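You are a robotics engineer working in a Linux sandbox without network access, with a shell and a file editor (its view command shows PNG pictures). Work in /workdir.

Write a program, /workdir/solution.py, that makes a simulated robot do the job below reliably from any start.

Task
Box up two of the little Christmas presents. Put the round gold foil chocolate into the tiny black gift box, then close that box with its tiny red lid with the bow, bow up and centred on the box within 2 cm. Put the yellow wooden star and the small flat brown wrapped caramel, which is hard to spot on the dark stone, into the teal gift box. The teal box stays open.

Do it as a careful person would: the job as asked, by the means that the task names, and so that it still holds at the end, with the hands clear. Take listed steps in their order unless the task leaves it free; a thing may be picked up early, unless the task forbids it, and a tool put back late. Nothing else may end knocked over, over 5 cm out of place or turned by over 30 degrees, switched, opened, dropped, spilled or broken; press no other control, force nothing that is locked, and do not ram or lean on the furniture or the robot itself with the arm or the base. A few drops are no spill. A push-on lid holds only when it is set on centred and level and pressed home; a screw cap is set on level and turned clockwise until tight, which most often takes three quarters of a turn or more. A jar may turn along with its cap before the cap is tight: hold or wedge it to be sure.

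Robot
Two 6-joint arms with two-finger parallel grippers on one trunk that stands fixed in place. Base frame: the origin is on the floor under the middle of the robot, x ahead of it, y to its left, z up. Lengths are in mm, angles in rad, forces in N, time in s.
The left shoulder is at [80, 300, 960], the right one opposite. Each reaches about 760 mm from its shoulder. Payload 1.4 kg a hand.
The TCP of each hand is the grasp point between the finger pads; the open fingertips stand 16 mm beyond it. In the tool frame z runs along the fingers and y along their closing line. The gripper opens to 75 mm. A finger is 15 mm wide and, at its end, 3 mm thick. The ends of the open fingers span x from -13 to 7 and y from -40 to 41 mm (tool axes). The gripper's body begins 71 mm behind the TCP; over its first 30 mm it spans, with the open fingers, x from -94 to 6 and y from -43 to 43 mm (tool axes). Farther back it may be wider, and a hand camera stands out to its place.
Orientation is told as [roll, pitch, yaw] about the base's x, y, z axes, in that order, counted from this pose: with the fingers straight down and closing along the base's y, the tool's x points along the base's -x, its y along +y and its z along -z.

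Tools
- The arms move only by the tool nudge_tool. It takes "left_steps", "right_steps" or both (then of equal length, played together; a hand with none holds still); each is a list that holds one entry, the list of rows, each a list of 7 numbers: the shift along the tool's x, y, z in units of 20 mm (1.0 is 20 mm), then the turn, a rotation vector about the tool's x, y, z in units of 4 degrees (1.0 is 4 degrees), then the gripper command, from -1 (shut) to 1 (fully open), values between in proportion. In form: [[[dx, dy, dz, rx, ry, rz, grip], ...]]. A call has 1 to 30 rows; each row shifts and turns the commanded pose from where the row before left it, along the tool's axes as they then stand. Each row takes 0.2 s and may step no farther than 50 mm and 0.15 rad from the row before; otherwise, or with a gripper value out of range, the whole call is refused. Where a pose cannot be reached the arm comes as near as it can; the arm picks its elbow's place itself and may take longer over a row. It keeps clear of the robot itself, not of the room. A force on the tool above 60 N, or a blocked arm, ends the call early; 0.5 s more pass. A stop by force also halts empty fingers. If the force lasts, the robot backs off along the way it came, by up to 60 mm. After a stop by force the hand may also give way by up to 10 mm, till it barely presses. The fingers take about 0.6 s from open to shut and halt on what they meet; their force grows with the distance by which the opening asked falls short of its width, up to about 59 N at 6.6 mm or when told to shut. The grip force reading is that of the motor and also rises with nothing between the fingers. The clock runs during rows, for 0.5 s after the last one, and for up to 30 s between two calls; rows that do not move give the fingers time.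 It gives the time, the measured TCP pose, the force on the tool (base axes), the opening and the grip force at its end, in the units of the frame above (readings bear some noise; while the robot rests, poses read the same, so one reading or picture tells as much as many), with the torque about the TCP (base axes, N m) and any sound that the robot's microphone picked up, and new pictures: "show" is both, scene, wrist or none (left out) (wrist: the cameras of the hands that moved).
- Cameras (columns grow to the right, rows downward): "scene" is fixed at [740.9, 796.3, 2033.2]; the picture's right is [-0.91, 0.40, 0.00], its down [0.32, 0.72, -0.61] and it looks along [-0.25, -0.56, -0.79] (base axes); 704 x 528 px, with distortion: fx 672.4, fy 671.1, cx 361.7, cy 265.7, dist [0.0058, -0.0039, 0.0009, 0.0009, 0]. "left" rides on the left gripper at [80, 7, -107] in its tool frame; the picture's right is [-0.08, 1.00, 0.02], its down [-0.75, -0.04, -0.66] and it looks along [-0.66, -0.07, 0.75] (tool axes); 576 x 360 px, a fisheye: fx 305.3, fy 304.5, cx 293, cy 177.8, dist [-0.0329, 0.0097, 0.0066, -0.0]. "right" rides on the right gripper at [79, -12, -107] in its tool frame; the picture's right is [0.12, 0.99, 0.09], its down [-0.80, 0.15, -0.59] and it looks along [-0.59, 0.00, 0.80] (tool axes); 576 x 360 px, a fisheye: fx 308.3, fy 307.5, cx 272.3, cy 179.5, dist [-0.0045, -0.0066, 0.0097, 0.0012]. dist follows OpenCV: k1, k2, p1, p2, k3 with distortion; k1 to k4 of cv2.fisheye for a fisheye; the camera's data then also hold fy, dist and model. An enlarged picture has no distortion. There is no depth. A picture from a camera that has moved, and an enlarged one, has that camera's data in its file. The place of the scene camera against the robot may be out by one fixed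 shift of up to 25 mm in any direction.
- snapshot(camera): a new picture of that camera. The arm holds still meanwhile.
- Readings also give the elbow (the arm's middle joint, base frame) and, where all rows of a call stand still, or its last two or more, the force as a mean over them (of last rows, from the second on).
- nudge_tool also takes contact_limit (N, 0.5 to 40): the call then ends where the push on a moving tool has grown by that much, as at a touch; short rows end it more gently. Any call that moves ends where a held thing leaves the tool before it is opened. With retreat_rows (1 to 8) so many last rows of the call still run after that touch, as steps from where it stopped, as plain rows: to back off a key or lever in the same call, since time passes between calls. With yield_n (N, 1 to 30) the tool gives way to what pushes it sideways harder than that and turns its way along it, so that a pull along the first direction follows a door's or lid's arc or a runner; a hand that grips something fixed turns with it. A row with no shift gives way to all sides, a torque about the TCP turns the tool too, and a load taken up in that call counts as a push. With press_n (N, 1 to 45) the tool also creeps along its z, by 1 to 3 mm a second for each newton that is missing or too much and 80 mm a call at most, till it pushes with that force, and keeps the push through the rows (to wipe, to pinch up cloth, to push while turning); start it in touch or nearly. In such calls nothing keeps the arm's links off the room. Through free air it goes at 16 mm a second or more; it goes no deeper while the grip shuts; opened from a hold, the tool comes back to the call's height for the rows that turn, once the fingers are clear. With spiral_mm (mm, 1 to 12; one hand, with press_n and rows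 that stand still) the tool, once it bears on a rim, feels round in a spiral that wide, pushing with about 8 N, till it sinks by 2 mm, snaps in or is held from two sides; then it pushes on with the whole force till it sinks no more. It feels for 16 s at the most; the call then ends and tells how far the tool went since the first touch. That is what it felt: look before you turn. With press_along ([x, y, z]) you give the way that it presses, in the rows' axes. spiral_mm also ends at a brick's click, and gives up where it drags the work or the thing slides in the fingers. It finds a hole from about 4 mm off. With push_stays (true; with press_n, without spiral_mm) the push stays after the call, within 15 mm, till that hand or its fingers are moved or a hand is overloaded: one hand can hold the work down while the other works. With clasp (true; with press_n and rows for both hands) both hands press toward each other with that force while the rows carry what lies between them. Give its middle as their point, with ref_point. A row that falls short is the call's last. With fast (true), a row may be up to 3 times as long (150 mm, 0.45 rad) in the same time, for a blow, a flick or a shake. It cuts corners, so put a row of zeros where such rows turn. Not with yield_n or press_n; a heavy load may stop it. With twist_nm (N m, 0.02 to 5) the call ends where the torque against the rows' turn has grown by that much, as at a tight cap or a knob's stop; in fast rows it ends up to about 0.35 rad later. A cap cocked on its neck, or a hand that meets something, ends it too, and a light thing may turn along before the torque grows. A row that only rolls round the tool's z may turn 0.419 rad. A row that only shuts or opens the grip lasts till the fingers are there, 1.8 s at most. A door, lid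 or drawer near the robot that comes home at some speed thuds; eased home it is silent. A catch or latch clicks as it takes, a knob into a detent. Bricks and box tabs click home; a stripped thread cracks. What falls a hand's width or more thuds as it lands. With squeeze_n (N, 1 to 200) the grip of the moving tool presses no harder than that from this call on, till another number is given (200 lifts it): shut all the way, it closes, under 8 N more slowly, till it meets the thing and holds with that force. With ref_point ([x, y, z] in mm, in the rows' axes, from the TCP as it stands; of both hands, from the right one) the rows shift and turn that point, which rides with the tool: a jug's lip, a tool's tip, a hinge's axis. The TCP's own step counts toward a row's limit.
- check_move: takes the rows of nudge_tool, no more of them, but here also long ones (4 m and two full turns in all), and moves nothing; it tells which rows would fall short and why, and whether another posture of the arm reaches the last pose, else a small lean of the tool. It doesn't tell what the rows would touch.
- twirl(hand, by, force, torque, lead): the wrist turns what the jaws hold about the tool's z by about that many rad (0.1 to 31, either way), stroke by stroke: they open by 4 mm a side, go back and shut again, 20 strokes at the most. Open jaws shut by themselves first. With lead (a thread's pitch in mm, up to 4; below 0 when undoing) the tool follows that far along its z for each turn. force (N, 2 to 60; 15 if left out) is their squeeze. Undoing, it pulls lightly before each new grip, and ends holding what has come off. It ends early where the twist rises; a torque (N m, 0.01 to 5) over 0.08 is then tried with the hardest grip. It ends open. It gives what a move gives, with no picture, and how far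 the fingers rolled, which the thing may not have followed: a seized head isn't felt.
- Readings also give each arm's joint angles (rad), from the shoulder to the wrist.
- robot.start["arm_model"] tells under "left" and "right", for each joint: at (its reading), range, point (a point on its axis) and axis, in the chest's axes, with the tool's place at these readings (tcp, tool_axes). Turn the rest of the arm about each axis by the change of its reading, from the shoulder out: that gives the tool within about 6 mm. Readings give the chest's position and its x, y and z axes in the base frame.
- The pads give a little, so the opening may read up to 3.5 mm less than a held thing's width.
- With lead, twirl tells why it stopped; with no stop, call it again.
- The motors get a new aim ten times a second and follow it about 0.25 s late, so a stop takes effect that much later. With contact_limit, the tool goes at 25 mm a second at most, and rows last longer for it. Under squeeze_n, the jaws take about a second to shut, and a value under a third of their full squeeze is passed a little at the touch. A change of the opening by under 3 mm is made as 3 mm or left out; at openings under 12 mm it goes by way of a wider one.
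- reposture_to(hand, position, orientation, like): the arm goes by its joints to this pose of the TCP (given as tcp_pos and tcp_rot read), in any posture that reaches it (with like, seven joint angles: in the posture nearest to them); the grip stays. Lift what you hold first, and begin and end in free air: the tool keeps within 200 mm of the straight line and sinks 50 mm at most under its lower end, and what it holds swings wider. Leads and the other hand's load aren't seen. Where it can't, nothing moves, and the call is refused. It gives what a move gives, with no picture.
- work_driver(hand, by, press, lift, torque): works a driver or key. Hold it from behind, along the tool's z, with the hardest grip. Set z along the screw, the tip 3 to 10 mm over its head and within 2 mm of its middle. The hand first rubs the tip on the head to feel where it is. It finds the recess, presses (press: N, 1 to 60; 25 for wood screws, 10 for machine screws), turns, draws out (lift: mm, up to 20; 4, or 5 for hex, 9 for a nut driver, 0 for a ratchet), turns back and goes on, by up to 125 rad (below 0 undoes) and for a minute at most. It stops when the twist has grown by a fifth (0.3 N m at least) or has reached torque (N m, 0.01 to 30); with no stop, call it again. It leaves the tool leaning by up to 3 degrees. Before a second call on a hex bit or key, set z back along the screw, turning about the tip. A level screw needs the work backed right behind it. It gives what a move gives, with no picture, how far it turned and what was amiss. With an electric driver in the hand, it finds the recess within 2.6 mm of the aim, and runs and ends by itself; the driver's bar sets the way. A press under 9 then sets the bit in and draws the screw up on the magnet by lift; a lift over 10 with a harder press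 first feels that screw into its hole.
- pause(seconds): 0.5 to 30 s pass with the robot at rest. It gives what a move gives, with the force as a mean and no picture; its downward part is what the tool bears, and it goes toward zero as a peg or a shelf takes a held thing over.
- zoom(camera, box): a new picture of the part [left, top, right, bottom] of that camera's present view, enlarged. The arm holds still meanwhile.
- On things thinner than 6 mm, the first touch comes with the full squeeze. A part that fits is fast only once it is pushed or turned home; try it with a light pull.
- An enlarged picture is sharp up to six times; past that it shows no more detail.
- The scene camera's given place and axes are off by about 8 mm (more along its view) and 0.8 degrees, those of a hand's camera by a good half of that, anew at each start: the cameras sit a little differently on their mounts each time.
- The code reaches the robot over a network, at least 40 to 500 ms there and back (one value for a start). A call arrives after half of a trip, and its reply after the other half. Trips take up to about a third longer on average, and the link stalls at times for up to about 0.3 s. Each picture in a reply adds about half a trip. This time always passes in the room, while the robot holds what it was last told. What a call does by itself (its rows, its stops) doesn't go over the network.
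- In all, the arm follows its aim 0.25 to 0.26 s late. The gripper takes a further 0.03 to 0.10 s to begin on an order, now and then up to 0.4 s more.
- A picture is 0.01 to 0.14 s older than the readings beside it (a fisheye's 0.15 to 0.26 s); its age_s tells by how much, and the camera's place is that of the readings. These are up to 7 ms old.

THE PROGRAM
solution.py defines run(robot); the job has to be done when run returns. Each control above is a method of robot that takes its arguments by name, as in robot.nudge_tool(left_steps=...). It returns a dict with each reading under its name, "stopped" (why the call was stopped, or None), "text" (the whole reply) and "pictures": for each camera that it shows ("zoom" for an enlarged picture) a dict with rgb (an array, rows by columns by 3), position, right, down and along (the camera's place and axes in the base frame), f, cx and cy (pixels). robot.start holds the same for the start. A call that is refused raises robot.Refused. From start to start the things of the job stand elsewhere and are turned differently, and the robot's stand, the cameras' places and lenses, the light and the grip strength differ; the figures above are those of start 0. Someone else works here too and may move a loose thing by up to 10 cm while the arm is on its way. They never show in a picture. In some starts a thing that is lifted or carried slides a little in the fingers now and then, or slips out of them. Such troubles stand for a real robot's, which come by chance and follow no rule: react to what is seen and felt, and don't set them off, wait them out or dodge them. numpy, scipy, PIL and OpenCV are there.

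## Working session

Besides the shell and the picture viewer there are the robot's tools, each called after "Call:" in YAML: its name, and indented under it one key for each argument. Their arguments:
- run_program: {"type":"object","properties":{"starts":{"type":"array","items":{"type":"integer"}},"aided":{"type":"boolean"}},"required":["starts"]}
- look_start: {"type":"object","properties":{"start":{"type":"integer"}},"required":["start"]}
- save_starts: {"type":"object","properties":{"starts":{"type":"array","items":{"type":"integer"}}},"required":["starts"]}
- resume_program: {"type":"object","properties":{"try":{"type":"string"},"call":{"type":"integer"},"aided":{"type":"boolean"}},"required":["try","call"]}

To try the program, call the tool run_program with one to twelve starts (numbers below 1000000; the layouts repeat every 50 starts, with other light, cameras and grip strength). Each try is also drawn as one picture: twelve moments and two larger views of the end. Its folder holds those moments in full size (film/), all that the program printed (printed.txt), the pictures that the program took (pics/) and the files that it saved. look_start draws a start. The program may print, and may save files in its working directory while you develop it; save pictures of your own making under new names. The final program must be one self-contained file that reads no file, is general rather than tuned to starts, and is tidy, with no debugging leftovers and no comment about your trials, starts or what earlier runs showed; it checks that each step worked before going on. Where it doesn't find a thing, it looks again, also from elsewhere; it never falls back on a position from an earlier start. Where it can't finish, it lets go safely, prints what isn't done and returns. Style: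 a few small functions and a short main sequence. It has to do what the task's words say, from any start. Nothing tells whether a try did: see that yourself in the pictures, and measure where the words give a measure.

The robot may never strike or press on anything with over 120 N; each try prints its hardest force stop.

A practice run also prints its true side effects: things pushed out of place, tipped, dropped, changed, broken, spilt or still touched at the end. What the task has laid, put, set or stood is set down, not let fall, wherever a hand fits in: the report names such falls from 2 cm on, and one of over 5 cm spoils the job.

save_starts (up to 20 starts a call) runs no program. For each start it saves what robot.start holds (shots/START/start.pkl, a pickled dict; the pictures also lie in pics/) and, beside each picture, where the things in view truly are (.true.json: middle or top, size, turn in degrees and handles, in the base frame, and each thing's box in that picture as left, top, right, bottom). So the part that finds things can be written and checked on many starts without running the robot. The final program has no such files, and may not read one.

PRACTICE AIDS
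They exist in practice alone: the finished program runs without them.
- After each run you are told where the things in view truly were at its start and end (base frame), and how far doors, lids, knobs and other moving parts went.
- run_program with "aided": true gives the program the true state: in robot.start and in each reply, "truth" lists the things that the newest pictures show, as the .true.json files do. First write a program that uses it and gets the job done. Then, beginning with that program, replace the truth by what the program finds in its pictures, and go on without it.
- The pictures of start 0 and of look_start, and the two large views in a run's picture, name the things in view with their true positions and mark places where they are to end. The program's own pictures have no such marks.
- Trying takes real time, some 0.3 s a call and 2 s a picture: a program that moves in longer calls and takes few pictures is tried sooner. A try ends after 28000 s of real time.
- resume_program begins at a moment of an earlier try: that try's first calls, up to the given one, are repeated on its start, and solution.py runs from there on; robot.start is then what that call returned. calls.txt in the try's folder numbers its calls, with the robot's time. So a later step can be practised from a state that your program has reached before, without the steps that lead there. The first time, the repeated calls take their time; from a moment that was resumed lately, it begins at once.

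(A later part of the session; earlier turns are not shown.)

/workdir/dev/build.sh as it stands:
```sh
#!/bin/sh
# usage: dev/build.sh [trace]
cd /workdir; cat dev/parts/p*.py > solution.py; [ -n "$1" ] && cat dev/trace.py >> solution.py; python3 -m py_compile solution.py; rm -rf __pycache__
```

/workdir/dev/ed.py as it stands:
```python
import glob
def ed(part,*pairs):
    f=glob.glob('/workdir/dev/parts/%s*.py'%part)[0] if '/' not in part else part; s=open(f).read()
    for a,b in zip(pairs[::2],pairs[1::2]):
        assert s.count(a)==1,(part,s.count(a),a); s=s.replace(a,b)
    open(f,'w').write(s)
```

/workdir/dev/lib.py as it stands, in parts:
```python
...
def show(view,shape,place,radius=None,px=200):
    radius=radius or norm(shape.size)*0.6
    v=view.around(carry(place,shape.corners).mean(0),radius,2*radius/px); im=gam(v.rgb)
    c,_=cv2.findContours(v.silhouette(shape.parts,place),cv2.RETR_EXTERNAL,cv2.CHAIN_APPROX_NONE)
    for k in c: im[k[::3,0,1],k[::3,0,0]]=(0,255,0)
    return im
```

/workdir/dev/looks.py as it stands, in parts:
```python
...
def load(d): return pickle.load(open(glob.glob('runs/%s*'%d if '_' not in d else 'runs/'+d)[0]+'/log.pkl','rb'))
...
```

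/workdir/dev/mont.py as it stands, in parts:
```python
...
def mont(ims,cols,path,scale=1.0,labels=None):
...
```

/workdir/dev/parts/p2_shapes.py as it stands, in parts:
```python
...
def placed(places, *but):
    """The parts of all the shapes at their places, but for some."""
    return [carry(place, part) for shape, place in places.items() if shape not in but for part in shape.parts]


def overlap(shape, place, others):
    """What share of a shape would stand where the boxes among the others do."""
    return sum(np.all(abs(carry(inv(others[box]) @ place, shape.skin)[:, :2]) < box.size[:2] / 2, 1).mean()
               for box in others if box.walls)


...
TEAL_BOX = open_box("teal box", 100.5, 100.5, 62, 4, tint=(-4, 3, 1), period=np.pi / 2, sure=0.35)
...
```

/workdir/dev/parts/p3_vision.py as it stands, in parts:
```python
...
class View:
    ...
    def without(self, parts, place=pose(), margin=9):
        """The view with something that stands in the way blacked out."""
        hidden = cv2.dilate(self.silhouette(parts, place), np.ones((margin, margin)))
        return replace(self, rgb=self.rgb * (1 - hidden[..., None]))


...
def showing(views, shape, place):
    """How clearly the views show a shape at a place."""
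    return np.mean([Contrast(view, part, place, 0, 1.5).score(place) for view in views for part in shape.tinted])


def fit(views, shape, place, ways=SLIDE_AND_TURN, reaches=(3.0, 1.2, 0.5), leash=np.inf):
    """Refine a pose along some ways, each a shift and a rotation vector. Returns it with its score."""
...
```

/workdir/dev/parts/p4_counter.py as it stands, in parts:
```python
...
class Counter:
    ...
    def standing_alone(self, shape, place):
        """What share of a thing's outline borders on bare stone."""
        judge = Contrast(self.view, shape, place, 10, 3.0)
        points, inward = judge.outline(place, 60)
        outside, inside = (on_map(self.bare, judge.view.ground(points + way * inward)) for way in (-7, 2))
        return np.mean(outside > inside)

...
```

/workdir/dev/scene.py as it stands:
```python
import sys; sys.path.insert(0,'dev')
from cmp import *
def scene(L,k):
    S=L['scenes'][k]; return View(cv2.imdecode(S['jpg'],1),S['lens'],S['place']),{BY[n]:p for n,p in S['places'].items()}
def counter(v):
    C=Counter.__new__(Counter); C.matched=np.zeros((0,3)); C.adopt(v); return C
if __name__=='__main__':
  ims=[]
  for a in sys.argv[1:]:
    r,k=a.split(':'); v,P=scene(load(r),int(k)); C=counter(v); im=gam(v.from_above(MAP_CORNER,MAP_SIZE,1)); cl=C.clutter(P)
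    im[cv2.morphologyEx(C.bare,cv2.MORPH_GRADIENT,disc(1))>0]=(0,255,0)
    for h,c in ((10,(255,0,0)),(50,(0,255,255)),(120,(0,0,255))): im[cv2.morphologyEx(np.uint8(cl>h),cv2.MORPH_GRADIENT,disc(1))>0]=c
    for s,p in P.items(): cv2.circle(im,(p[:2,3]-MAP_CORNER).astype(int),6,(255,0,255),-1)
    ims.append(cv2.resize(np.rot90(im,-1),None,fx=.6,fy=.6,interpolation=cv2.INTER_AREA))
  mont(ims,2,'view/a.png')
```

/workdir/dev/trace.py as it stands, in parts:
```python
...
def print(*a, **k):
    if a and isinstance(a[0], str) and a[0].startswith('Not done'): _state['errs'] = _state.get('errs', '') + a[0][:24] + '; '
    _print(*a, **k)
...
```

```bash
cd /workdir && python3 - <<'E'
import sys; sys.path.insert(0,'dev')
from ed import ed
ed('p4','''        return max(seen, key=merit)[1] if seen else None

    def clutter''','''        if not seen:
            return None
        best = max(seen, key=merit)[1]
        refined, score = fit(views[:1], shape, best, leash=60)    # a hand's camera may be some millimetres off
        return refined if score > shape.sure + 0.05 else best

    def clutter''')
E
dev/build.sh t; time OMP_NUM_THREADS=1 OPENBLAS_NUM_THREADS=1 timeout 570 python3 dev/around6.py
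```

```text
chocolate unclear: [] off:
black box unclear: ['239', '98', '95'] off: 93:1,3,-8° 95:-5,-8,-69°
lid unclear: [] off: 94:-2,0,13°
star unclear: ['310', '93'] off:
caramel unclear: [] off: 237:5,1,-1° 305:10,-0,-2° 320:6,-0,2° 310:-6,-1,2° 98:12,-6,-18°
teal box unclear: [] off:
real	7m22.004s
user	14m25.798s
sys	0m1.318s
```

Call:
run_program:
  starts: [4508,4709,5208,5358,5425,5532,5634,5735,5843,5948,6039,6103]

```text
start 4508: the program ran to its end; ended at 841 s after 525 calls; force stops 0; side effects: none; picture: runs/088_start4508/film.png
truly, at the start (base frame, mm): foil chocolate middle [501.0, -145.0, 916.0], turned -64.0 degrees; small gift box middle [496.0, -301.0, 921.0], turned 163.0 degrees; lid with a bow middle [485.0, 329.0, 917.0], turned -137.0 degrees; wooden star middle [423.0, -242.0, 915.0], turned 37.0 degrees; gift box middle [494.0, 214.0, 938.0], turned -21.0 degrees; wrapped caramel middle [427.0, 77.0, 917.0], turned 1.0 degrees; front packing tape middle [624.0, -326.0, 992.0], turned -89.0 degrees; marker pen middle [677.0, -127.0, 916.0], turned -99.0 degrees; mug middle [600.0, 328.0, 956.0], turned -165.0 degrees; top kitchen chest drawer middle [629.0, -29.0, 775.0], slid to 0.0 (shut 0.0, open 585.0); box lid middle [470.0, -646.0, 928.0], turned -135.0 degrees; marker cap middle [729.0, -136.0, 915.0], turned -99.0 degrees
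truly, at the end (base frame, mm): foil chocolate middle [498.0, -301.0, 920.0], turned -88.0 degrees; small gift box middle [496.0, -301.0, 921.0], turned 162.0 degrees; lid with a bow middle [509.0, 335.0, 917.0], turned -129.0 degrees; wooden star middle [493.0, 212.0, 919.0], turned 96.0 degrees; gift box middle [494.0, 214.0, 938.0], turned -21.0 degrees; wrapped caramel middle [493.0, 214.0, 937.0], turned 46.0 degrees; box lid middle [470.0, -646.0, 928.0], turned -135.0 degrees
truly, parts that move: top kitchen chest drawer slides from 0 (shut) to 585 (open) mm: 0 at the start, 0 to 0 on the way, 0 at the end; second kitchen chest drawer slides from 0 (shut) to 585 (open) mm: 0 at the start, 0 to 0 on the way, 0 at the end
                                                                                                                                                                                                                                                                                                                                                                                                                                                                                                                                                                                                                                                                                                                                                                                                                                                                                                                                                                                                                                                                                                                                                                                                                                                                                                                                                                                                                                                                                                                                                                                                                                                                                                                        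                                                                                                                                                                                                                                                                                                                                                                                                                                                                          Not done: the lid is not;  #99 AROUND lid; #131 the lid has left the fingers; #164 the lid has left the fingers; #199 the lid has left the fingers; #229 the lid has left the fingers; #262 the lid has left the fingers; #290 the lid has left the fingers; #322 the lid has left the fingers; #353 the lid has left the fingers; #384 the lid has left the fingers;  real 1235 s cpu 204 mb 383

start 4709: the program ran to its end; ended at 327 s after 225 calls; force stops 0; side effects: none; picture: runs/088_start4709/film.png
truly, at the start (base frame, mm): foil chocolate middle [530.0, -28.0, 925.0], turned -8.0 degrees; small gift box middle [525.0, -146.0, 930.0], turned 61.0 degrees; lid with a bow middle [615.0, -416.0, 926.0], turned 40.0 degrees; wooden star middle [638.0, 358.0, 924.0], turned -129.0 degrees; gift box middle [606.0, 216.0, 947.0], turned 13.0 degrees; wrapped caramel middle [514.0, 62.0, 926.0], turned 105.0 degrees; front packing tape middle [758.0, -312.0, 1001.0], turned -89.0 degrees; mug middle [760.0, 285.0, 966.0], turned -129.0 degrees; box lid middle [590.0, -685.0, 937.0], turned -97.0 degrees; marker pen middle [811.0, -112.0, 925.0], turned -99.0 degrees
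truly, at the end (base frame, mm): foil chocolate middle [526.0, -147.0, 929.0], turned -40.0 degrees; small gift box middle [525.0, -146.0, 930.0], turned 61.0 degrees; lid with a bow middle [525.0, -146.0, 951.0], turned 61.0 degrees; wooden star middle [610.0, 214.0, 928.0], turned -118.0 degrees; gift box middle [606.0, 216.0, 947.0], turned 13.0 degrees; wrapped caramel middle [608.0, 215.0, 946.0], turned 84.0 degrees
truly, parts that move: top kitchen chest drawer slides from 0 (shut) to 585 (open) mm: 0 at the start, 0 to 0 on the way, 0 at the end; second kitchen chest drawer slides from 0 (shut) to 585 (open) mm: 0 at the start, 0 to 0 on the way, 0 at the end; filter tap handle turns from 0 (shut) to 90 (open) degrees: -0 at the start, -0 to -0 on the way, -0 at the end
                                                                                                                                                                                                                                                                                                                                                                                                                                                                                                                                                                                                                                                                                                                                                                                                                                                                                                                                                                                                                                                                                                                                                                                                                                                                                                                                                                                                                                                                                                                                                                                                                                                                      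                                                                                                                                                                                                                                                                                                                                                                                                                                                                                                                                                                                                                                                                                                                                                                                                                                                                                                     real 659 s cpu 92 mb 317

start 5208: the program ran to its end; ended at 816 s after 569 calls; force stops 0; side effects: none; picture: runs/088_start5208/film.png
truly, at the start (base frame, mm): foil chocolate middle [501.0, -145.0, 916.0], turned -64.0 degrees; small gift box middle [496.0, -301.0, 921.0], turned 163.0 degrees; lid with a bow middle [485.0, 329.0, 917.0], turned -137.0 degrees; wooden star middle [423.0, -242.0, 915.0], turned 37.0 degrees; gift box middle [494.0, 214.0, 938.0], turned -21.0 degrees; wrapped caramel middle [427.0, 77.0, 917.0], turned 1.0 degrees; front packing tape middle [624.0, -326.0, 992.0], turned -89.0 degrees; marker pen middle [677.0, -127.0, 916.0], turned -99.0 degrees; mug middle [600.0, 328.0, 956.0], turned -165.0 degrees; top kitchen chest drawer middle [629.0, -29.0, 775.0], slid to 0.0 (shut 0.0, open 585.0); box lid middle [470.0, -646.0, 928.0], turned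 -135.0 degrees; marker cap middle [729.0, -136.0, 915.0], turned -99.0 degrees
truly, at the end (base frame, mm): foil chocolate middle [498.0, -302.0, 920.0], turned -6.0 degrees; small gift box middle [496.0, -301.0, 921.0], turned 163.0 degrees; lid with a bow middle [379.0, -20.0, 917.0], turned 93.0 degrees; wooden star middle [491.0, 211.0, 919.0], turned 155.0 degrees; gift box middle [493.0, 213.0, 938.0], turned -21.0 degrees; wrapped caramel middle [493.0, 217.0, 937.0], turned 41.0 degrees; box lid middle [470.0, -646.0, 928.0], turned -135.0 degrees
truly, parts that move: top kitchen chest drawer slides from 0 (shut) to 585 (open) mm: 0 at the start, 0 to 0 on the way, 0 at the end; second kitchen chest drawer slides from 0 (shut) to 585 (open) mm: 0 at the start, 0 to 0 on the way, 0 at the end
                                                                                                                                                                                                                                                                                                                                                                                                                                                                                                                                                                                                                                                                                                                                                                                                                                                                                                                                                                                                                                                                                                                                                                                                                                                                                                                                                                                                                                                                                                                                                                                                                                          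                                                                                                                                                                                                                                                                                                                                                                                                                                                                                                         Not done: the lid is not;  #96 AROUND lid; #134 the lid has left the fingers; #167 the lid has left the fingers; #203 the lid has left the fingers; #232 the lid has left the fingers; #264 the lid has left the fingers; #289 the lid is not where it was; #323 the lid has left the fingers; #342 the lid is not where it was; #370 the lid has left the fingers; #489 the caramel is creeping out of the fingers;  real 1341 s cpu 193 mb 400

start 5358: the program ran to its end; ended at 498 s after 299 calls; force stops 0; side effects: none; picture: runs/088_start5358/film.png
truly, at the start (base frame, mm): foil chocolate middle [501.0, -145.0, 916.0], turned -64.0 degrees; small gift box middle [496.0, -301.0, 921.0], turned 163.0 degrees; lid with a bow middle [485.0, 329.0, 917.0], turned -137.0 degrees; wooden star middle [423.0, -242.0, 915.0], turned 37.0 degrees; gift box middle [494.0, 214.0, 938.0], turned -21.0 degrees; wrapped caramel middle [427.0, 77.0, 917.0], turned 1.0 degrees; front packing tape middle [624.0, -326.0, 992.0], turned -89.0 degrees; marker pen middle [677.0, -127.0, 916.0], turned -99.0 degrees; mug middle [600.0, 328.0, 956.0], turned -165.0 degrees; top kitchen chest drawer middle [629.0, -29.0, 775.0], slid to 0.0 (shut 0.0, open 585.0); box lid middle [470.0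, -646.0, 928.0], turned -135.0 degrees; marker cap middle [729.0, -136.0, 915.0], turned -99.0 degrees
truly, at the end (base frame, mm): foil chocolate middle [495.0, -298.0, 920.0], turned -91.0 degrees; small gift box middle [496.0, -300.0, 921.0], turned 162.0 degrees; lid with a bow middle [496.0, -299.0, 942.0], turned 162.0 degrees; wooden star middle [496.0, 216.0, 919.0], turned 19.0 degrees; gift box middle [494.0, 214.0, 938.0], turned -21.0 degrees; wrapped caramel middle [493.0, 213.0, 937.0], turned 50.0 degrees; box lid middle [470.0, -646.0, 928.0], turned -135.0 degrees; mug middle [600.0, 328.0, 956.0], turned -165.0 degrees; front packing tape middle [624.0, -326.0, 992.0], turned -89.0 degrees
truly, parts that move: top kitchen chest drawer slides from 0 (shut) to 585 (open) mm: 0 at the start, 0 to 0 on the way, 0 at the end; second kitchen chest drawer slides from 0 (shut) to 585 (open) mm: 0 at the start, 0 to 0 on the way, 0 at the end
                                                                                                                                                                                                                                                                                                                                                                                                                                                                                                                                                                                                                                                                                                                                                                                                                                                                                                                                                                                                                                                                                                                                                                                                                                                                                                                                                                                                                                                                               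                                                                                                                                                                                                                                                                                                                                                                                                                                                                                                                                                                                                                                                                                                                                                                                                                                                                                                                                                                                                                                                                                           real 933 s cpu 161 mb 326

start 5425: the program ran to its end; ended at 314 s after 217 calls; force stops 0; side effects: none; picture: runs/088_start5425/film.png
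truly, at the start (base frame, mm): foil chocolate middle [581.0, 32.0, 917.0], turned 140.0 degrees; small gift box middle [516.0, -203.0, 922.0], turned -10.0 degrees; lid with a bow middle [462.0, -353.0, 918.0], turned -103.0 degrees; wooden star middle [494.0, 428.0, 917.0], turned 40.0 degrees; gift box middle [464.0, 257.0, 940.0], turned 61.0 degrees; wrapped caramel middle [473.0, 111.0, 918.0], turned 169.0 degrees; front packing tape middle [681.0, -255.0, 994.0], turned -84.0 degrees; mug middle [608.0, 372.0, 958.0], turned -101.0 degrees
truly, at the end (base frame, mm): foil chocolate middle [516.0, -203.0, 921.0], turned -161.0 degrees; small gift box middle [516.0, -203.0, 922.0], turned -10.0 degrees; lid with a bow middle [517.0, -203.0, 945.0], turned 168.0 degrees; wooden star middle [420.0, 306.0, 921.0], turned 43.0 degrees; gift box middle [424.0, 298.0, 940.0], turned 60.0 degrees; wrapped caramel middle [426.0, 299.0, 938.0], turned 123.0 degrees; mug middle [608.0, 372.0, 958.0], turned -101.0 degrees
truly, parts that move: top kitchen chest drawer slides from 0 (shut) to 585 (open) mm: 0 at the start, 0 to 0 on the way, 0 at the end; second kitchen chest drawer slides from 0 (shut) to 585 (open) mm: 0 at the start, 0 to 0 on the way, 0 at the end
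                                                                                                                                                                                                                                                                                                                                                                                                                                                                                                                                                                                                                                                                                                                                                                                                                                                                                                                                                                                                                                                                                                                                                                                                                                                                                                                                                                                                                                                                                                                                                                                                                                                                                                                                                                                                                                                                                                                                                                                                                                                                                                                                                                                                                                                                                                                                                                                                                                                                                                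                                                                           real 627 s cpu 95 mb 315

start 5532: the program ran to its end; ended at 373 s after 242 calls; force stops 0; side effects: none; picture: runs/088_start5532/film.png
truly, at the start (base frame, mm): foil chocolate middle [592.0, -282.0, 911.0], turned 142.0 degrees; small gift box middle [529.0, -304.0, 916.0], turned -27.0 degrees; lid with a bow middle [466.0, -254.0, 912.0], turned -137.0 degrees; wooden star middle [574.0, 267.0, 910.0], turned -137.0 degrees; gift box middle [489.0, 115.0, 933.0], turned -103.0 degrees; wrapped caramel middle [480.0, -38.0, 912.0], turned -59.0 degrees; front packing tape middle [675.0, -393.0, 987.0], turned -93.0 degrees; mug middle [773.0, 186.0, 952.0], turned -98.0 degrees; marker pen middle [745.0, -199.0, 911.0], turned -103.0 degrees
truly, at the end (base frame, mm): foil chocolate middle [529.0, -304.0, 915.0], turned -147.0 degrees; small gift box middle [529.0, -304.0, 916.0], turned -27.0 degrees; lid with a bow middle [529.0, -304.0, 937.0], turned 153.0 degrees; wooden star middle [494.0, 111.0, 914.0], turned -174.0 degrees; gift box middle [489.0, 115.0, 933.0], turned -103.0 degrees; wrapped caramel middle [489.0, 114.0, 932.0], turned -41.0 degrees
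truly, parts that move: top kitchen chest drawer slides from 0 (shut) to 585 (open) mm: 0 at the start, 0 to 0 on the way, 0 at the end; second kitchen chest drawer slides from 0 (shut) to 585 (open) mm: 0 at the start, 0 to 0 on the way, 0 at the end
                                                                                                                                                                                                                                                                                                                                                                                                                                                                                                                                                                                                                                                                                                                                                                                                                                                                                                                                                                                                                                                                                                                                                                                                                                                                                                                                                                                                                                                                                                                                                                                                                                                                                                                                                                                                                                                                                                                                                                                                                                                                                                                                                                                                                                    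                                                                                                                                                                                                                                                                                                               #138 AROUND teal box;  real 699 s cpu 113 mb 318

start 5634: the program ran to its end; ended at 417 s after 245 calls; force stops 0; side effects: none; picture: runs/088_start5634/film.png
truly, at the start (base frame, mm): foil chocolate middle [590.0, -214.0, 911.0], turned -126.0 degrees; small gift box middle [596.0, 32.0, 916.0], turned 173.0 degrees; lid with a bow middle [527.0, -316.0, 912.0], turned 30.0 degrees; wooden star middle [557.0, 413.0, 911.0], turned -52.0 degrees; gift box middle [559.0, 236.0, 934.0], turned -134.0 degrees; wrapped caramel middle [491.0, 82.0, 912.0], turned 150.0 degrees; front packing tape middle [739.0, -257.0, 988.0], turned -88.0 degrees; mug middle [727.0, 406.0, 952.0], turned -145.0 degrees
truly, at the end (base frame, mm): foil chocolate middle [599.0, 33.0, 915.0], turned -56.0 degrees; small gift box middle [600.0, 35.0, 916.0], turned 170.0 degrees; lid with a bow middle [600.0, 34.0, 939.0], turned -10.0 degrees; wooden star middle [618.0, 166.0, 915.0], turned -147.0 degrees; gift box middle [617.0, 166.0, 934.0], turned -130.0 degrees; wrapped caramel middle [611.0, 164.0, 932.0], turned 112.0 degrees
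truly, parts that move: top kitchen chest drawer slides from 0 (shut) to 585 (open) mm: 0 at the start, 0 to 0 on the way, 0 at the end; second kitchen chest drawer slides from 0 (shut) to 585 (open) mm: 0 at the start, 0 to 0 on the way, 0 at the end
                                                                                                                                                                                                                                                                                                                                                                                                                                                                                                                                                                                                                                                                                                                                                                                                                                                                                                                                                                                                                                                                                                                                                                                                                                                                                                                                                                                                                                                                                                                                                                                                                                                                                                                                                                                                                                                                                                                                                                                                                                                                                                                                                                                                                                    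                                                                                                                                                                                                                                                                                                                                       real 669 s cpu 80 mb 316

start 5735: the program ran to its end; ended at 408 s after 288 calls; force stops 0; side effects: none; picture: runs/088_start5735/film.png
truly, at the start (base frame, mm): foil chocolate middle [498.0, -12.0, 914.0], turned -22.0 degrees; small gift box middle [522.0, -204.0, 919.0], turned 48.0 degrees; lid with a bow middle [683.0, -327.0, 915.0], turned 169.0 degrees; wooden star middle [538.0, 307.0, 913.0], turned -115.0 degrees; gift box middle [708.0, 144.0, 936.0], turned -150.0 degrees; wrapped caramel middle [609.0, 39.0, 915.0], turned 81.0 degrees; front packing tape middle [751.0, -309.0, 990.0], turned -88.0 degrees; box lid middle [602.0, -639.0, 926.0], turned -122.0 degrees; mug middle [804.0, 281.0, 954.0], turned -142.0 degrees; marker pen middle [803.0, -109.0, 914.0], turned -98.0 degrees
truly, at the end (base frame, mm): foil chocolate middle [523.0, -201.0, 918.0], turned -65.0 degrees; small gift box middle [523.0, -203.0, 919.0], turned 47.0 degrees; lid with a bow middle [525.0, -202.0, 942.0], turned -133.0 degrees; wooden star middle [713.0, 143.0, 917.0], turned -72.0 degrees; gift box middle [708.0, 143.0, 936.0], turned -151.0 degrees; wrapped caramel middle [710.0, 139.0, 935.0], turned 86.0 degrees
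truly, parts that move: top kitchen chest drawer slides from 0 (shut) to 585 (open) mm: 0 at the start, 0 to 0 on the way, 0 at the end; second kitchen chest drawer slides from 0 (shut) to 585 (open) mm: 0 at the start, 0 to 0 on the way, 0 at the end
                                                                                                                                                                                                                                                                                                                                                                                                                                                                                                                                                                                                                                                                                                                                                                                                                                                                                                                                                                                                                                                                                                                                                                                                                                                                                                                                                                                                                                                                                                                                                                                                                                                                                                                                                                                                                                                                                                                                                                                                                                                                                                                                                                                                                                    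                                                                                                                                                                                                                                              #56 the chocolate is not where it was; #214 the caramel is creeping out of the fingers;  real 674 s cpu 80 mb 329

start 5843: the program ran to its end; ended at 410 s after 233 calls; force stops 0; side effects: none; picture: runs/088_start5843/film.png
truly, at the start (base frame, mm): foil chocolate middle [559.0, -90.0, 917.0], turned 128.0 degrees; small gift box middle [692.0, -118.0, 922.0], turned 63.0 degrees; lid with a bow middle [526.0, -292.0, 918.0], turned 134.0 degrees; wooden star middle [477.0, 392.0, 916.0], turned 79.0 degrees; gift box middle [525.0, 237.0, 939.0], turned 108.0 degrees; wrapped caramel middle [588.0, -32.0, 918.0], turned -122.0 degrees; front packing tape middle [759.0, -301.0, 993.0], turned -86.0 degrees; mug middle [711.0, 308.0, 957.0], turned -86.0 degrees; marker pen middle [803.0, -99.0, 917.0], turned -96.0 degrees
truly, at the end (base frame, mm): foil chocolate middle [694.0, -115.0, 921.0], turned 114.0 degrees; small gift box middle [692.0, -118.0, 922.0], turned 63.0 degrees; lid with a bow middle [691.0, -118.0, 943.0], turned 63.0 degrees; wooden star middle [529.0, 241.0, 920.0], turned -16.0 degrees; gift box middle [525.0, 237.0, 939.0], turned 108.0 degrees; wrapped caramel middle [531.0, 236.0, 938.0], turned -100.0 degrees
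truly, parts that move: top kitchen chest drawer slides from 0 (shut) to 585 (open) mm: 0 at the start, 0 to 0 on the way, 0 at the end; second kitchen chest drawer slides from 0 (shut) to 585 (open) mm: 0 at the start, 0 to 0 on the way, 0 at the end
                                                                                                                                                                                                                                                                                                                                                                                                                                                                                                                                                                                                                                                                                                                                                                                                                                                                                                                                                                                                                                                                                                                                                                                                                                                                                                                                                                                                                                                                                                                                                                                                                                                                                                                                                                                                                                                                                                                                                                                                                                                                                                                                                                                                                                    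                                                                                                                                                                                                                                                                                                                                       real 636 s cpu 68 mb 318

start 5948: the program ran to its end; ended at 814 s after 380 calls; force stops 0; side effects: none; picture: runs/088_start5948/film.png
truly, at the start (base frame, mm): foil chocolate middle [425.0, -107.0, 915.0], turned -166.0 degrees; small gift box middle [441.0, 319.0, 919.0], turned -78.0 degrees; lid with a bow middle [455.0, -304.0, 916.0], turned -171.0 degrees; wooden star middle [602.0, -298.0, 914.0], turned -68.0 degrees; gift box middle [474.0, 149.0, 937.0], turned 107.0 degrees; wrapped caramel middle [427.0, 2.0, 915.0], turned 25.0 degrees; front packing tape middle [657.0, -375.0, 991.0], turned -91.0 degrees; marker pen middle [720.0, -178.0, 915.0], turned -101.0 degrees; top kitchen chest drawer middle [676.0, -78.0, 774.0], slid to 0.0 (shut 0.0, open 585.0)
truly, at the end (base frame, mm): foil chocolate middle [437.0, 318.0, 919.0], turned -61.0 degrees; small gift box middle [441.0, 319.0, 919.0], turned -78.0 degrees; lid with a bow middle [441.0, 319.0, 941.0], turned -78.0 degrees; wooden star middle [469.0, 148.0, 918.0], turned 2.0 degrees; gift box middle [472.0, 149.0, 937.0], turned 108.0 degrees; wrapped caramel middle [474.0, 146.0, 936.0], turned 125.0 degrees; box lid middle [539.0, -724.0, 927.0], turned -101.0 degrees
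truly, parts that move: top kitchen chest drawer slides from 0 (shut) to 585 (open) mm: 0 at the start, 0 to 0 on the way, 0 at the end; second kitchen chest drawer slides from 0 (shut) to 585 (open) mm: 0 at the start, 0 to 0 on the way, 0 at the end
                                                                                                                                                                                                                                                                                                                                                                                                                                                                                                                                                                                                                                                                                                                                                                                                                                                                                                                                                                                                                                                                                                                                                                                                                                                                                                                                                                                                                                                                                                                                                                                                                                                                                                                                                                                                                                                                                                                                                                                                                                                                                                                                                                                                                                    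                                                                                                                                                                                                                           #54 AROUND black box; #187 AROUND teal box; #247 AROUND teal box; #327 the caramel has left the fingers;  real 1054 s cpu 138 mb 344

start 6039: the program ran to its end; ended at 845 s after 498 calls; force stops 0; side effects: none; picture: runs/088_start6039/film.png
truly, at the start (base frame, mm): foil chocolate middle [486.0, -204.0, 919.0], turned -91.0 degrees; small gift box middle [526.0, 286.0, 924.0], turned -26.0 degrees; lid with a bow middle [622.0, -316.0, 920.0], turned -74.0 degrees; wooden star middle [476.0, -455.0, 919.0], turned 122.0 degrees; gift box middle [644.0, 143.0, 942.0], turned 110.0 degrees; wrapped caramel middle [512.0, 55.0, 920.0], turned 166.0 degrees; mug middle [767.0, 310.0, 960.0], turned -86.0 degrees; front packing tape middle [704.0, -362.0, 996.0], turned -94.0 degrees; box lid middle [564.0, -657.0, 932.0], turned -106.0 degrees
truly, at the end (base frame, mm): foil chocolate middle [533.0, 275.0, 923.0], turned -145.0 degrees; small gift box middle [525.0, 279.0, 924.0], turned -19.0 degrees; lid with a bow middle [525.0, 279.0, 945.0], turned -19.0 degrees; wooden star middle [678.0, 179.0, 923.0], turned 90.0 degrees; gift box middle [676.0, 188.0, 942.0], turned 110.0 degrees; wrapped caramel middle [673.0, 189.0, 940.0], turned 82.0 degrees; box lid middle [564.0, -657.0, 932.0], turned -106.0 degrees
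truly, parts that move: top kitchen chest drawer slides from 0 (shut) to 585 (open) mm: 0 at the start, 0 to 0 on the way, 0 at the end; second kitchen chest drawer slides from 0 (shut) to 585 (open) mm: 0 at the start, 0 to 0 on the way, 0 at the end
                                                                                                                                                                                                                                                                                                                                                                                                                                                                                                                                                                                                                                                                                                                                                                                                                                                                                                                                                                                                                                                                                                                                                                                                                                                                                                                                                                                                                                                                                                                                                                                                                                                                                                                                                                                                                                                                                                                                                                                                                                                                                                                                                                                                                                    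                                                                                                                                                                         #56 AROUND black box; #209 AROUND teal box; #245 the star has left the fingers; #315 the star has left the fingers; #443 the caramel has left the fingers;  real 1344 s cpu 218 mb 374

start 6103: the program ran to its end; ended at 394 s after 209 calls; force stops 0; side effects: none; picture: runs/088_start6103/film.png
truly, at the start (base frame, mm): foil chocolate middle [530.0, -177.0, 919.0], turned -47.0 degrees; small gift box middle [498.0, -419.0, 924.0], turned 139.0 degrees; lid with a bow middle [442.0, -177.0, 920.0], turned 48.0 degrees; wooden star middle [445.0, 259.0, 919.0], turned 51.0 degrees; gift box middle [487.0, 126.0, 942.0], turned 76.0 degrees; wrapped caramel middle [516.0, -48.0, 920.0], turned 66.0 degrees; front packing tape middle [619.0, -409.0, 996.0], turned -95.0 degrees; marker pen middle [695.0, -217.0, 919.0], turned -105.0 degrees; top kitchen chest drawer middle [657.0, -114.0, 779.0], slid to 0.0 (shut 0.0, open 585.0); mug middle [681.0, 182.0, 960.0], turned -154.0 degrees; marker cap middle [744.0, -232.0, 919.0], turned -105.0 degrees
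truly, at the end (base frame, mm): foil chocolate middle [499.0, -416.0, 923.0], turned 6.0 degrees; small gift box middle [498.0, -419.0, 924.0], turned 138.0 degrees; lid with a bow middle [498.0, -418.0, 947.0], turned -46.0 degrees; wooden star middle [485.0, 128.0, 923.0], turned 40.0 degrees; gift box middle [487.0, 126.0, 942.0], turned 76.0 degrees; wrapped caramel middle [488.0, 125.0, 940.0], turned 137.0 degrees; box lid middle [475.0, -707.0, 932.0], turned -67.0 degrees; front packing tape middle [619.0, -409.0, 996.0], turned -95.0 degrees
truly, parts that move: top kitchen chest drawer slides from 0 (shut) to 585 (open) mm: 0 at the start, 0 to 0 on the way, 0 at the end; second kitchen chest drawer slides from 0 (shut) to 585 (open) mm: 0 at the start, 0 to 0 on the way, 0 at the end
                                                                                                                                                                                                                                                                                                                                                                                                                                                                                                                                                                                                                                                                                                                                                                                                                                                                                                                                                                                                                                                                                                                                                                                                                                                                                                                                                                                                                                                                                                                                                                                                                                                   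                                                                                                                                                                                                                                                                                                                                                                                                                                                                                                                                                                                                                                                                                                                                                                                                                                                                                                                        real 674 s cpu 95 mb 304
```

```bash
cd /workdir; for r in 4508 5208 5358 5425; do echo $r; grep " area " runs/088_start$r/printed.txt | sed 's/\] .*/]/' | sort | uniq -c; done; sed -n '/#99 look_around/,/#164 /p' runs/088_start4508/printed.txt | grep -v "    search" | cut -c1-200 | head -60; grep -n "colours" dev/parts/*.py | cut -c1-190
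```

```text
4508
      1       area [ 0.2 -0.8]
      9       area [-0.8 -0.1]
5208
      1       area [ 0.3 -0.6]
      1       area [ 0.3 -1. ]
      8       area [-0.8 -0.1]
5358
      1       area [ 0.3 -1.3]
      8       area [ 1.4 -0.2]
5425
      6       area [1.1 0.1]
#99 look_around . lid
      look26 [444.9 381.4 116.4 y-168 t17] reg 70 [-0.4  0.5  1.1]
      look27 [467.0 213.0 119.3 y168 t22] reg 29 [0.1 0.8 0.6]
      look28 [447.0 44.6 117.4 y118 t30] reg 132 [-0.4  0.1 -1.1]
      look29 [447.6 -380.9 110.0 y168 t17] reg 34 [-0.2  0.6 -0.2]
      look30 [470.5 -211.0 108.8 y-168 t21] reg 111 [ 0.1 -0.1  0.2]
      look31 [446.8 -40.8 106.6 y-118 t28] reg 133 [-0.5  0.3 -1. ]
    best_sighting . (. . . . .) lid . . None -> [490.3 339.5 0.0 y44 t0]
    is_certain . black box -> True
    plan_move (left right) . . lid black box . -> (left [0.0 7.2 18.8 y90 t46] 58 [425.0 -35.0 0.0 y-13 t0])
#117 pick . left lid [0.0 7.2 18.8 y90 t46] 58
      look32 [483.1 347.2 77.3 y127 t51] reg 24 [-2.9 -0.2 -0.2]
    confirm lid () wrist 0.49
      look33 [486.7 344.4 61.1 y128 t50] reg 25 [ 0.3 -0.2  0.1]
      look34 [487.5 343.6 48.2 y130 t49] reg 24 [0.3 0.1 0.2]
    confirm lid () wrist 0.50
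#123 touch_down . left [486.9 344.0 18.8 y137 t46]
      look35 [486.9 343.6 19.3 y137 t46] reg 24 [0.7 0.  0.1]
    grip 0.0 -> gap 53.3 force 1.8 [487.3 343.9 19.0 y137 t46]
    grip 53.3 -> gap 53.6 force 0.8 [487.2 344.3 19.4 y137 t46]
      area [-0.8 -0.1] 0
SETBACK #131 the lid has left the fingers
Setback: the lid has left the fingers
#131 recover .
    grip 73.0 -> gap 72.5 force 0.1 [488.2 343.0 45.1 y134 t48]
#135 take_stock .
  stock teal box[499.2 224.2 0.0 y69 t0] star[430.3 -235.0 0.0 y55 t0] lid[492.2 339.1 0.0 y47 t0] black box[503.0 -293.4 0.0 y162 t0] chocolate*[502.9 -291.5 0.0 y-18 t0] caramel[434.9 83.7 0.0 y74 t
    is_certain . lid -> True
    is_certain . black box -> True
    plan_move (left right) . . lid black box . -> (left [0.0 7.5 18.3 y90 t50] 58 [425.0 -35.0 0.0 y24 t0])
#145 pick . left lid [0.0 7.5 18.3 y90 t50] 58
      look37 [488.4 346.5 81.2 y128 t55] reg 18 [-0.1  0.1 -0.8]
    confirm lid () wrist 0.48
      look38 [485.7 344.8 54.0 y132 t52] reg 19 [-0.4  0.   1.7]
      look39 [487.6 345.3 45.6 y135 t52] reg 22 [-0.2  0.4 -0.1]
      look40 [494.2 343.8 48.9 y135 t53] reg 17 [ 0.5 -0.   0.5]
      look41 [490.2 344.0 39.5 y138 t52] reg 17 [-0.1 -0.4 -1.1]
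    confirm lid () wrist 0.53
#155 touch_down . left [489.3 345.3 18.3 y135 t50]
      look42 [489.5 343.4 19.2 y135 t50] reg 20 [ 1.1 -1.5 -0.6]
    grip 0.0 -> gap 54.2 force 2.3 [490.0 342.7 18.7 y135 t50]
    grip 50.0 -> gap 50.0 force 0.8 [491.9 344.1 22.1 y134 t50]
      area [-0.8 -0.1] 0
SETBACK #164 the lid has left the fingers
dev/parts/p3_vision.py:79:def colours(view, part, place):
dev/parts/p3_vision.py:86:    alike = norm(colours(view, part, place) - colour, axis=2) < 0.2 + 0.25 * norm(colour)
dev/parts/p7_task.py:10:        self.colours, self.backgrounds = {}, {}    # of each thing that has been felt: its colour, a view without it
dev/parts/p7_task.py:108:        if hand.gap < 8 or thing is LID and area_of(self.colours[LID], glance, BOW, hand.hold) < 60:
dev/parts/p7_task.py:217:        view, tracked = self.counter.view, shape in self.colours and last is not None
dev/parts/p7_task.py:220:        if place is None and tracked and shape is LID and area_of(self.colours[LID], view, BOW, last) > 800:
dev/parts/p7_task.py:229:        if thing is LID or thing not in self.colours:
dev/parts/p7_task.py:238:        shown = area_of(self.colours[thing], view, mouth, self.places[box])
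dev/parts/p7_task.py:302:        core = colours(self.counter.view, thing.corners * (0.5, 0.5, 1), place)
dev/parts/p7_task.py:303:        self.colours.setdefault(thing, np.nanmedian(core, (0, 1)))
```

```bash
cd /workdir && sed -i 's/C.matched=np.zeros((0,3)); C.adopt(v)/C.matched=np.zeros((0,3)); C.misses=[]; C.adopt(v)/' dev/scene.py && for r in 5532 5948 6039; do echo $r; grep -h "search teal box\|best_sighting\|is_certain . teal\|stock" runs/088_start$r/printed.txt | grep -v take_stock | awk '/search teal/{if(!s)print; s=1; next} {s=0; print}' | cut -c1-120 | head -24; done; python3 - <<'E'
import sys; sys.path.insert(0,'dev')
from scene import *
ims=[]
for r in ('5532','5948','6039'):
    L=load('088_start'+r); v,P=scene(L,2); C=counter(v); Q={s:p for s,p in P.items() if s is not TEAL_BOX}; w=v.without(placed(Q),margin=3); p=P[TEAL_BOX]
    print(r,showing([v],TEAL_BOX,p),showing([w],TEAL_BOX,p),C.standing_alone(TEAL_BOX,p),overlap(TEAL_BOX,p,Q)); ims.append(show(w,TEAL_BOX,p,130,400))
mont(ims,3,'view/a.png')
E
```

```text
5532
    search teal box (([488.6 106.7 0.0 y77 t0] 0.602) ([488.6 106.8 0.0 y77 t0] 0.602))
  stock teal box[488.5 106.7 0.0 y77 t0] star[570.5 261.4 0.0 y25 t0] lid[463.7 -262.5 0.0 y42 t0] black box[527.2 -312.
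    search teal box (([488.6 106.8 0.0 y77 t0] 0.601) ([488.6 106.7 0.0 y77 t0] 0.597))
  stock teal box[488.6 106.7 0.0 y77 t0] star[570.5 261.4 0.0 y25 t0] lid[463.8 -262.4 0.0 y42 t0] black box[527.2 -312.
    search teal box (([488.6 106.9 0.0 y77 t0] 0.602) ([488.6 106.8 0.0 y77 t0] 0.599))
  stock teal box[488.6 106.9 0.0 y77 t0] star[570.4 261.4 0.0 y24 t0] lid*[526.9 -310.2 27.0 y-36 t0] black box[527.0 -3
    is_certain . teal box -> False
    search teal box (([488.6 106.9 0.0 y77 t0] 0.598) ([488.6 106.8 0.0 y77 t0] 0.598))
    best_sighting . (. . . . .) teal box . . None -> [488.5 106.8 0.0 y77 t0]
    search teal box (([488.5 106.8 0.0 y77 t0] 0.594) ([488.5 106.8 0.0 y77 t0] 0.59))
  stock teal box[488.5 106.7 0.0 y77 t0] star*[487.7 107.7 0.0 y-13 t0] lid*[527.2 -310.3 27.0 y-33 t0] black box[527.0 
    is_certain . teal box -> True
    search teal box (([488.5 106.8 0.0 y77 t0] 0.596) ([488.6 106.6 0.0 y77 t0] 0.593))
  stock teal box[488.5 106.8 0.0 y77 t0] star*[487.7 107.7 0.0 y-13 t0] lid*[527.1 -309.8 27.0 y-36 t0] black box[526.9 
5948
    search teal box (([455.9 137.8 0.0 y18 t0] 0.572) ([456.0 137.9 0.0 y18 t0] 0.571))
  stock teal box[455.9 137.8 0.0 y18 t0] star[579.5 -314.0 0.0 y22 t0] lid[436.2 -318.0 0.0 y12 t0] black box[423.6 308.
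    best_sighting . (. . . . .) black box . . None -> [423.3 308.2 0.0 y103 t0]
    search teal box (([455.9 137.9 0.0 y18 t0] 0.574) ([455.9 138.0 0.0 y18 t0] 0.574))
  stock teal box[455.7 137.9 0.0 y17 t0] star[579.6 -313.9 0.0 y22 t0] lid[436.1 -318.0 0.0 y12 t0] black box[422.7 308.
    search teal box (([456.0 137.9 0.0 y18 t0] 0.577) ([456.1 138.0 0.0 y18 t0] 0.575))
  stock teal box[456.0 137.9 0.0 y18 t0] star[579.6 -313.9 0.0 y21 t0] lid[499.6 -33.8 0.0 y58 t0] black box[423.1 308.6
    search teal box (([455.8 137.8 0.0 y17 t0] 0.577) ([455.9 137.9 0.0 y18 t0] 0.575))
  stock teal box[455.8 137.8 0.0 y17 t0] star[579.5 -314.0 0.0 y22 t0] lid*[422.6 308.3 27.0 y104 t0] black box[423.2 30
    is_certain . teal box -> False
    search teal box (([455.8 137.9 0.0 y18 t0] 0.575) ([455.8 138.0 0.0 y18 t0] 0.574))
    best_sighting . (. . . . .) teal box . . None -> [455.8 137.9 0.0 y18 t0]
    search teal box (([455.7 137.9 0.0 y17 t0] 0.575) ([455.8 138.0 0.0 y17 t0] 0.574))
  stock teal box[455.7 137.9 0.0 y17 t0] star[451.4 -300.0 0.0 y-12 t0] lid*[422.6 307.9 27.0 y105 t0] black box[423.2 3
    is_certain . teal box -> False
    search teal box (([455.7 137.8 0.0 y17 t0] 0.577) ([455.7 137.9 0.0 y17 t0] 0.571))
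    best_sighting . (. . . . .) teal box . . None -> [455.7 138.0 0.0 y17 t0]
    search teal box (([453.2 138.6 0.0 y18 t0] 0.568) ([453.2 138.4 0.0 y18 t0] 0.568))
  stock teal box[453.2 138.6 0.0 y17 t0] star*[452.8 135.1 0.0 y95 t0] lid*[422.5 308.4 27.0 y102 t0] black box[423.2 30
    is_certain . teal box -> True
    search teal box (([453.2 138.6 0.0 y18 t0] 0.574) ([453.1 138.6 0.0 y18 t0] 0.573))
  stock teal box[453.3 138.7 0.0 y17 t0] star*[452.8 135.1 0.0 y95 t0] lid*[422.5 308.3 27.0 y102 t0] black box[423.2 30
    is_certain . teal box -> True
    search teal box (([453.1 138.7 0.0 y18 t0] 0.575) ([453.2 138.7 0.0 y18 t0] 0.574))
6039
    search teal box (([638.3 134.0 0.0 y21 t0] 0.754) ([630.0 154.9 0.0 y22 t0] 0.228))
  stock teal box[638.3 134.0 0.0 y21 t0] star[467.8 -464.9 0.0 y68 t0] lid[613.7 -327.7 0.0 y105 t0] black box[521.6 278
    best_sighting . (. . . . .) black box . . None -> [521.4 278.2 0.0 y158 t0]
    search teal box (([651.8 170.8 0.0 y20 t0] 0.382) ([610.9 -345.0 0.0 y59 t0] 0.188))
  stock teal box[651.8 170.8 0.0 y20 t0] star[467.8 -464.8 0.0 y68 t0] lid[613.5 -327.3 0.0 y111 t0] black box[520.4 271
  stock teal box[651.8 170.8 0.0 y20 t0] star[467.8 -464.9 0.0 y68 t0] lid[510.4 157.2 0.0 y120 t0] black box[520.4 271.
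  stock teal box[651.8 170.8 0.0 y20 t0] star[467.8 -464.8 0.0 y68 t0] lid*[521.3 271.0 27.0 y155 t0] black box[519.7 27
    is_certain . teal box -> False
    search teal box (([658.0 175.0 0.0 y20 t0] 0.398) ([589.7 148.7 0.0 y20 t0] 0.238))
    best_sighting . (. . . . .) teal box . . None -> [670.2 179.5 0.0 y20 t0]
  stock teal box[670.6 179.7 0.0 y20 t0] star[563.7 73.8 0.0 y-0 t0] lid*[521.4 270.7 27.0 y155 t0] black box[519.7 271.
    is_certain . teal box -> True
  stock teal box[670.3 179.6 0.0 y20 t0] star[511.5 150.9 0.0 y43 t0] lid*[521.3 270.7 27.0 y153 t0] black box[519.7 271
    is_certain . teal box -> True
  stock teal box[670.1 179.5 0.0 y20 t0] star[513.4 150.5 0.0 y39 t0] lid*[521.6 270.6 27.0 y154 t0] black box[519.7 271
    is_certain . teal box -> True
  stock teal box[670.2 179.5 0.0 y20 t0] star*[673.8 172.0 0.0 y39 t0] lid*[521.2 270.9 27.0 y154 t0] black box[519.7 27
    is_certain . teal box -> True
  stock teal box[670.2 179.5 0.0 y20 t0] star*[673.8 172.0 0.0 y39 t0] lid*[521.4 270.8 27.0 y154 t0] black box[519.7 27
    is_certain . teal box -> True
  stock teal box[670.0 179.4 0.0 y20 t0] star*[673.8 172.0 0.0 y39 t0] lid*[520.9 270.7 27.0 y154 t0] black box[519.7 27
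    is_certain . teal box -> True
  stock teal box[670.2 179.6 0.0 y20 t0] star*[673.8 172.0 0.0 y39 t0] lid*[521.6 270.9 27.0 y156 t0] black box[519.7 27
5532 0.6016524527836772 0.6016524527836772 0.03076923076923077 0.0
5948 0.5773739996757216 0.5773739996757216 0.24242424242424243 0.0
6039 0.3357447262468009 0.3357447262468009 0.18055555555555555 0.0
```

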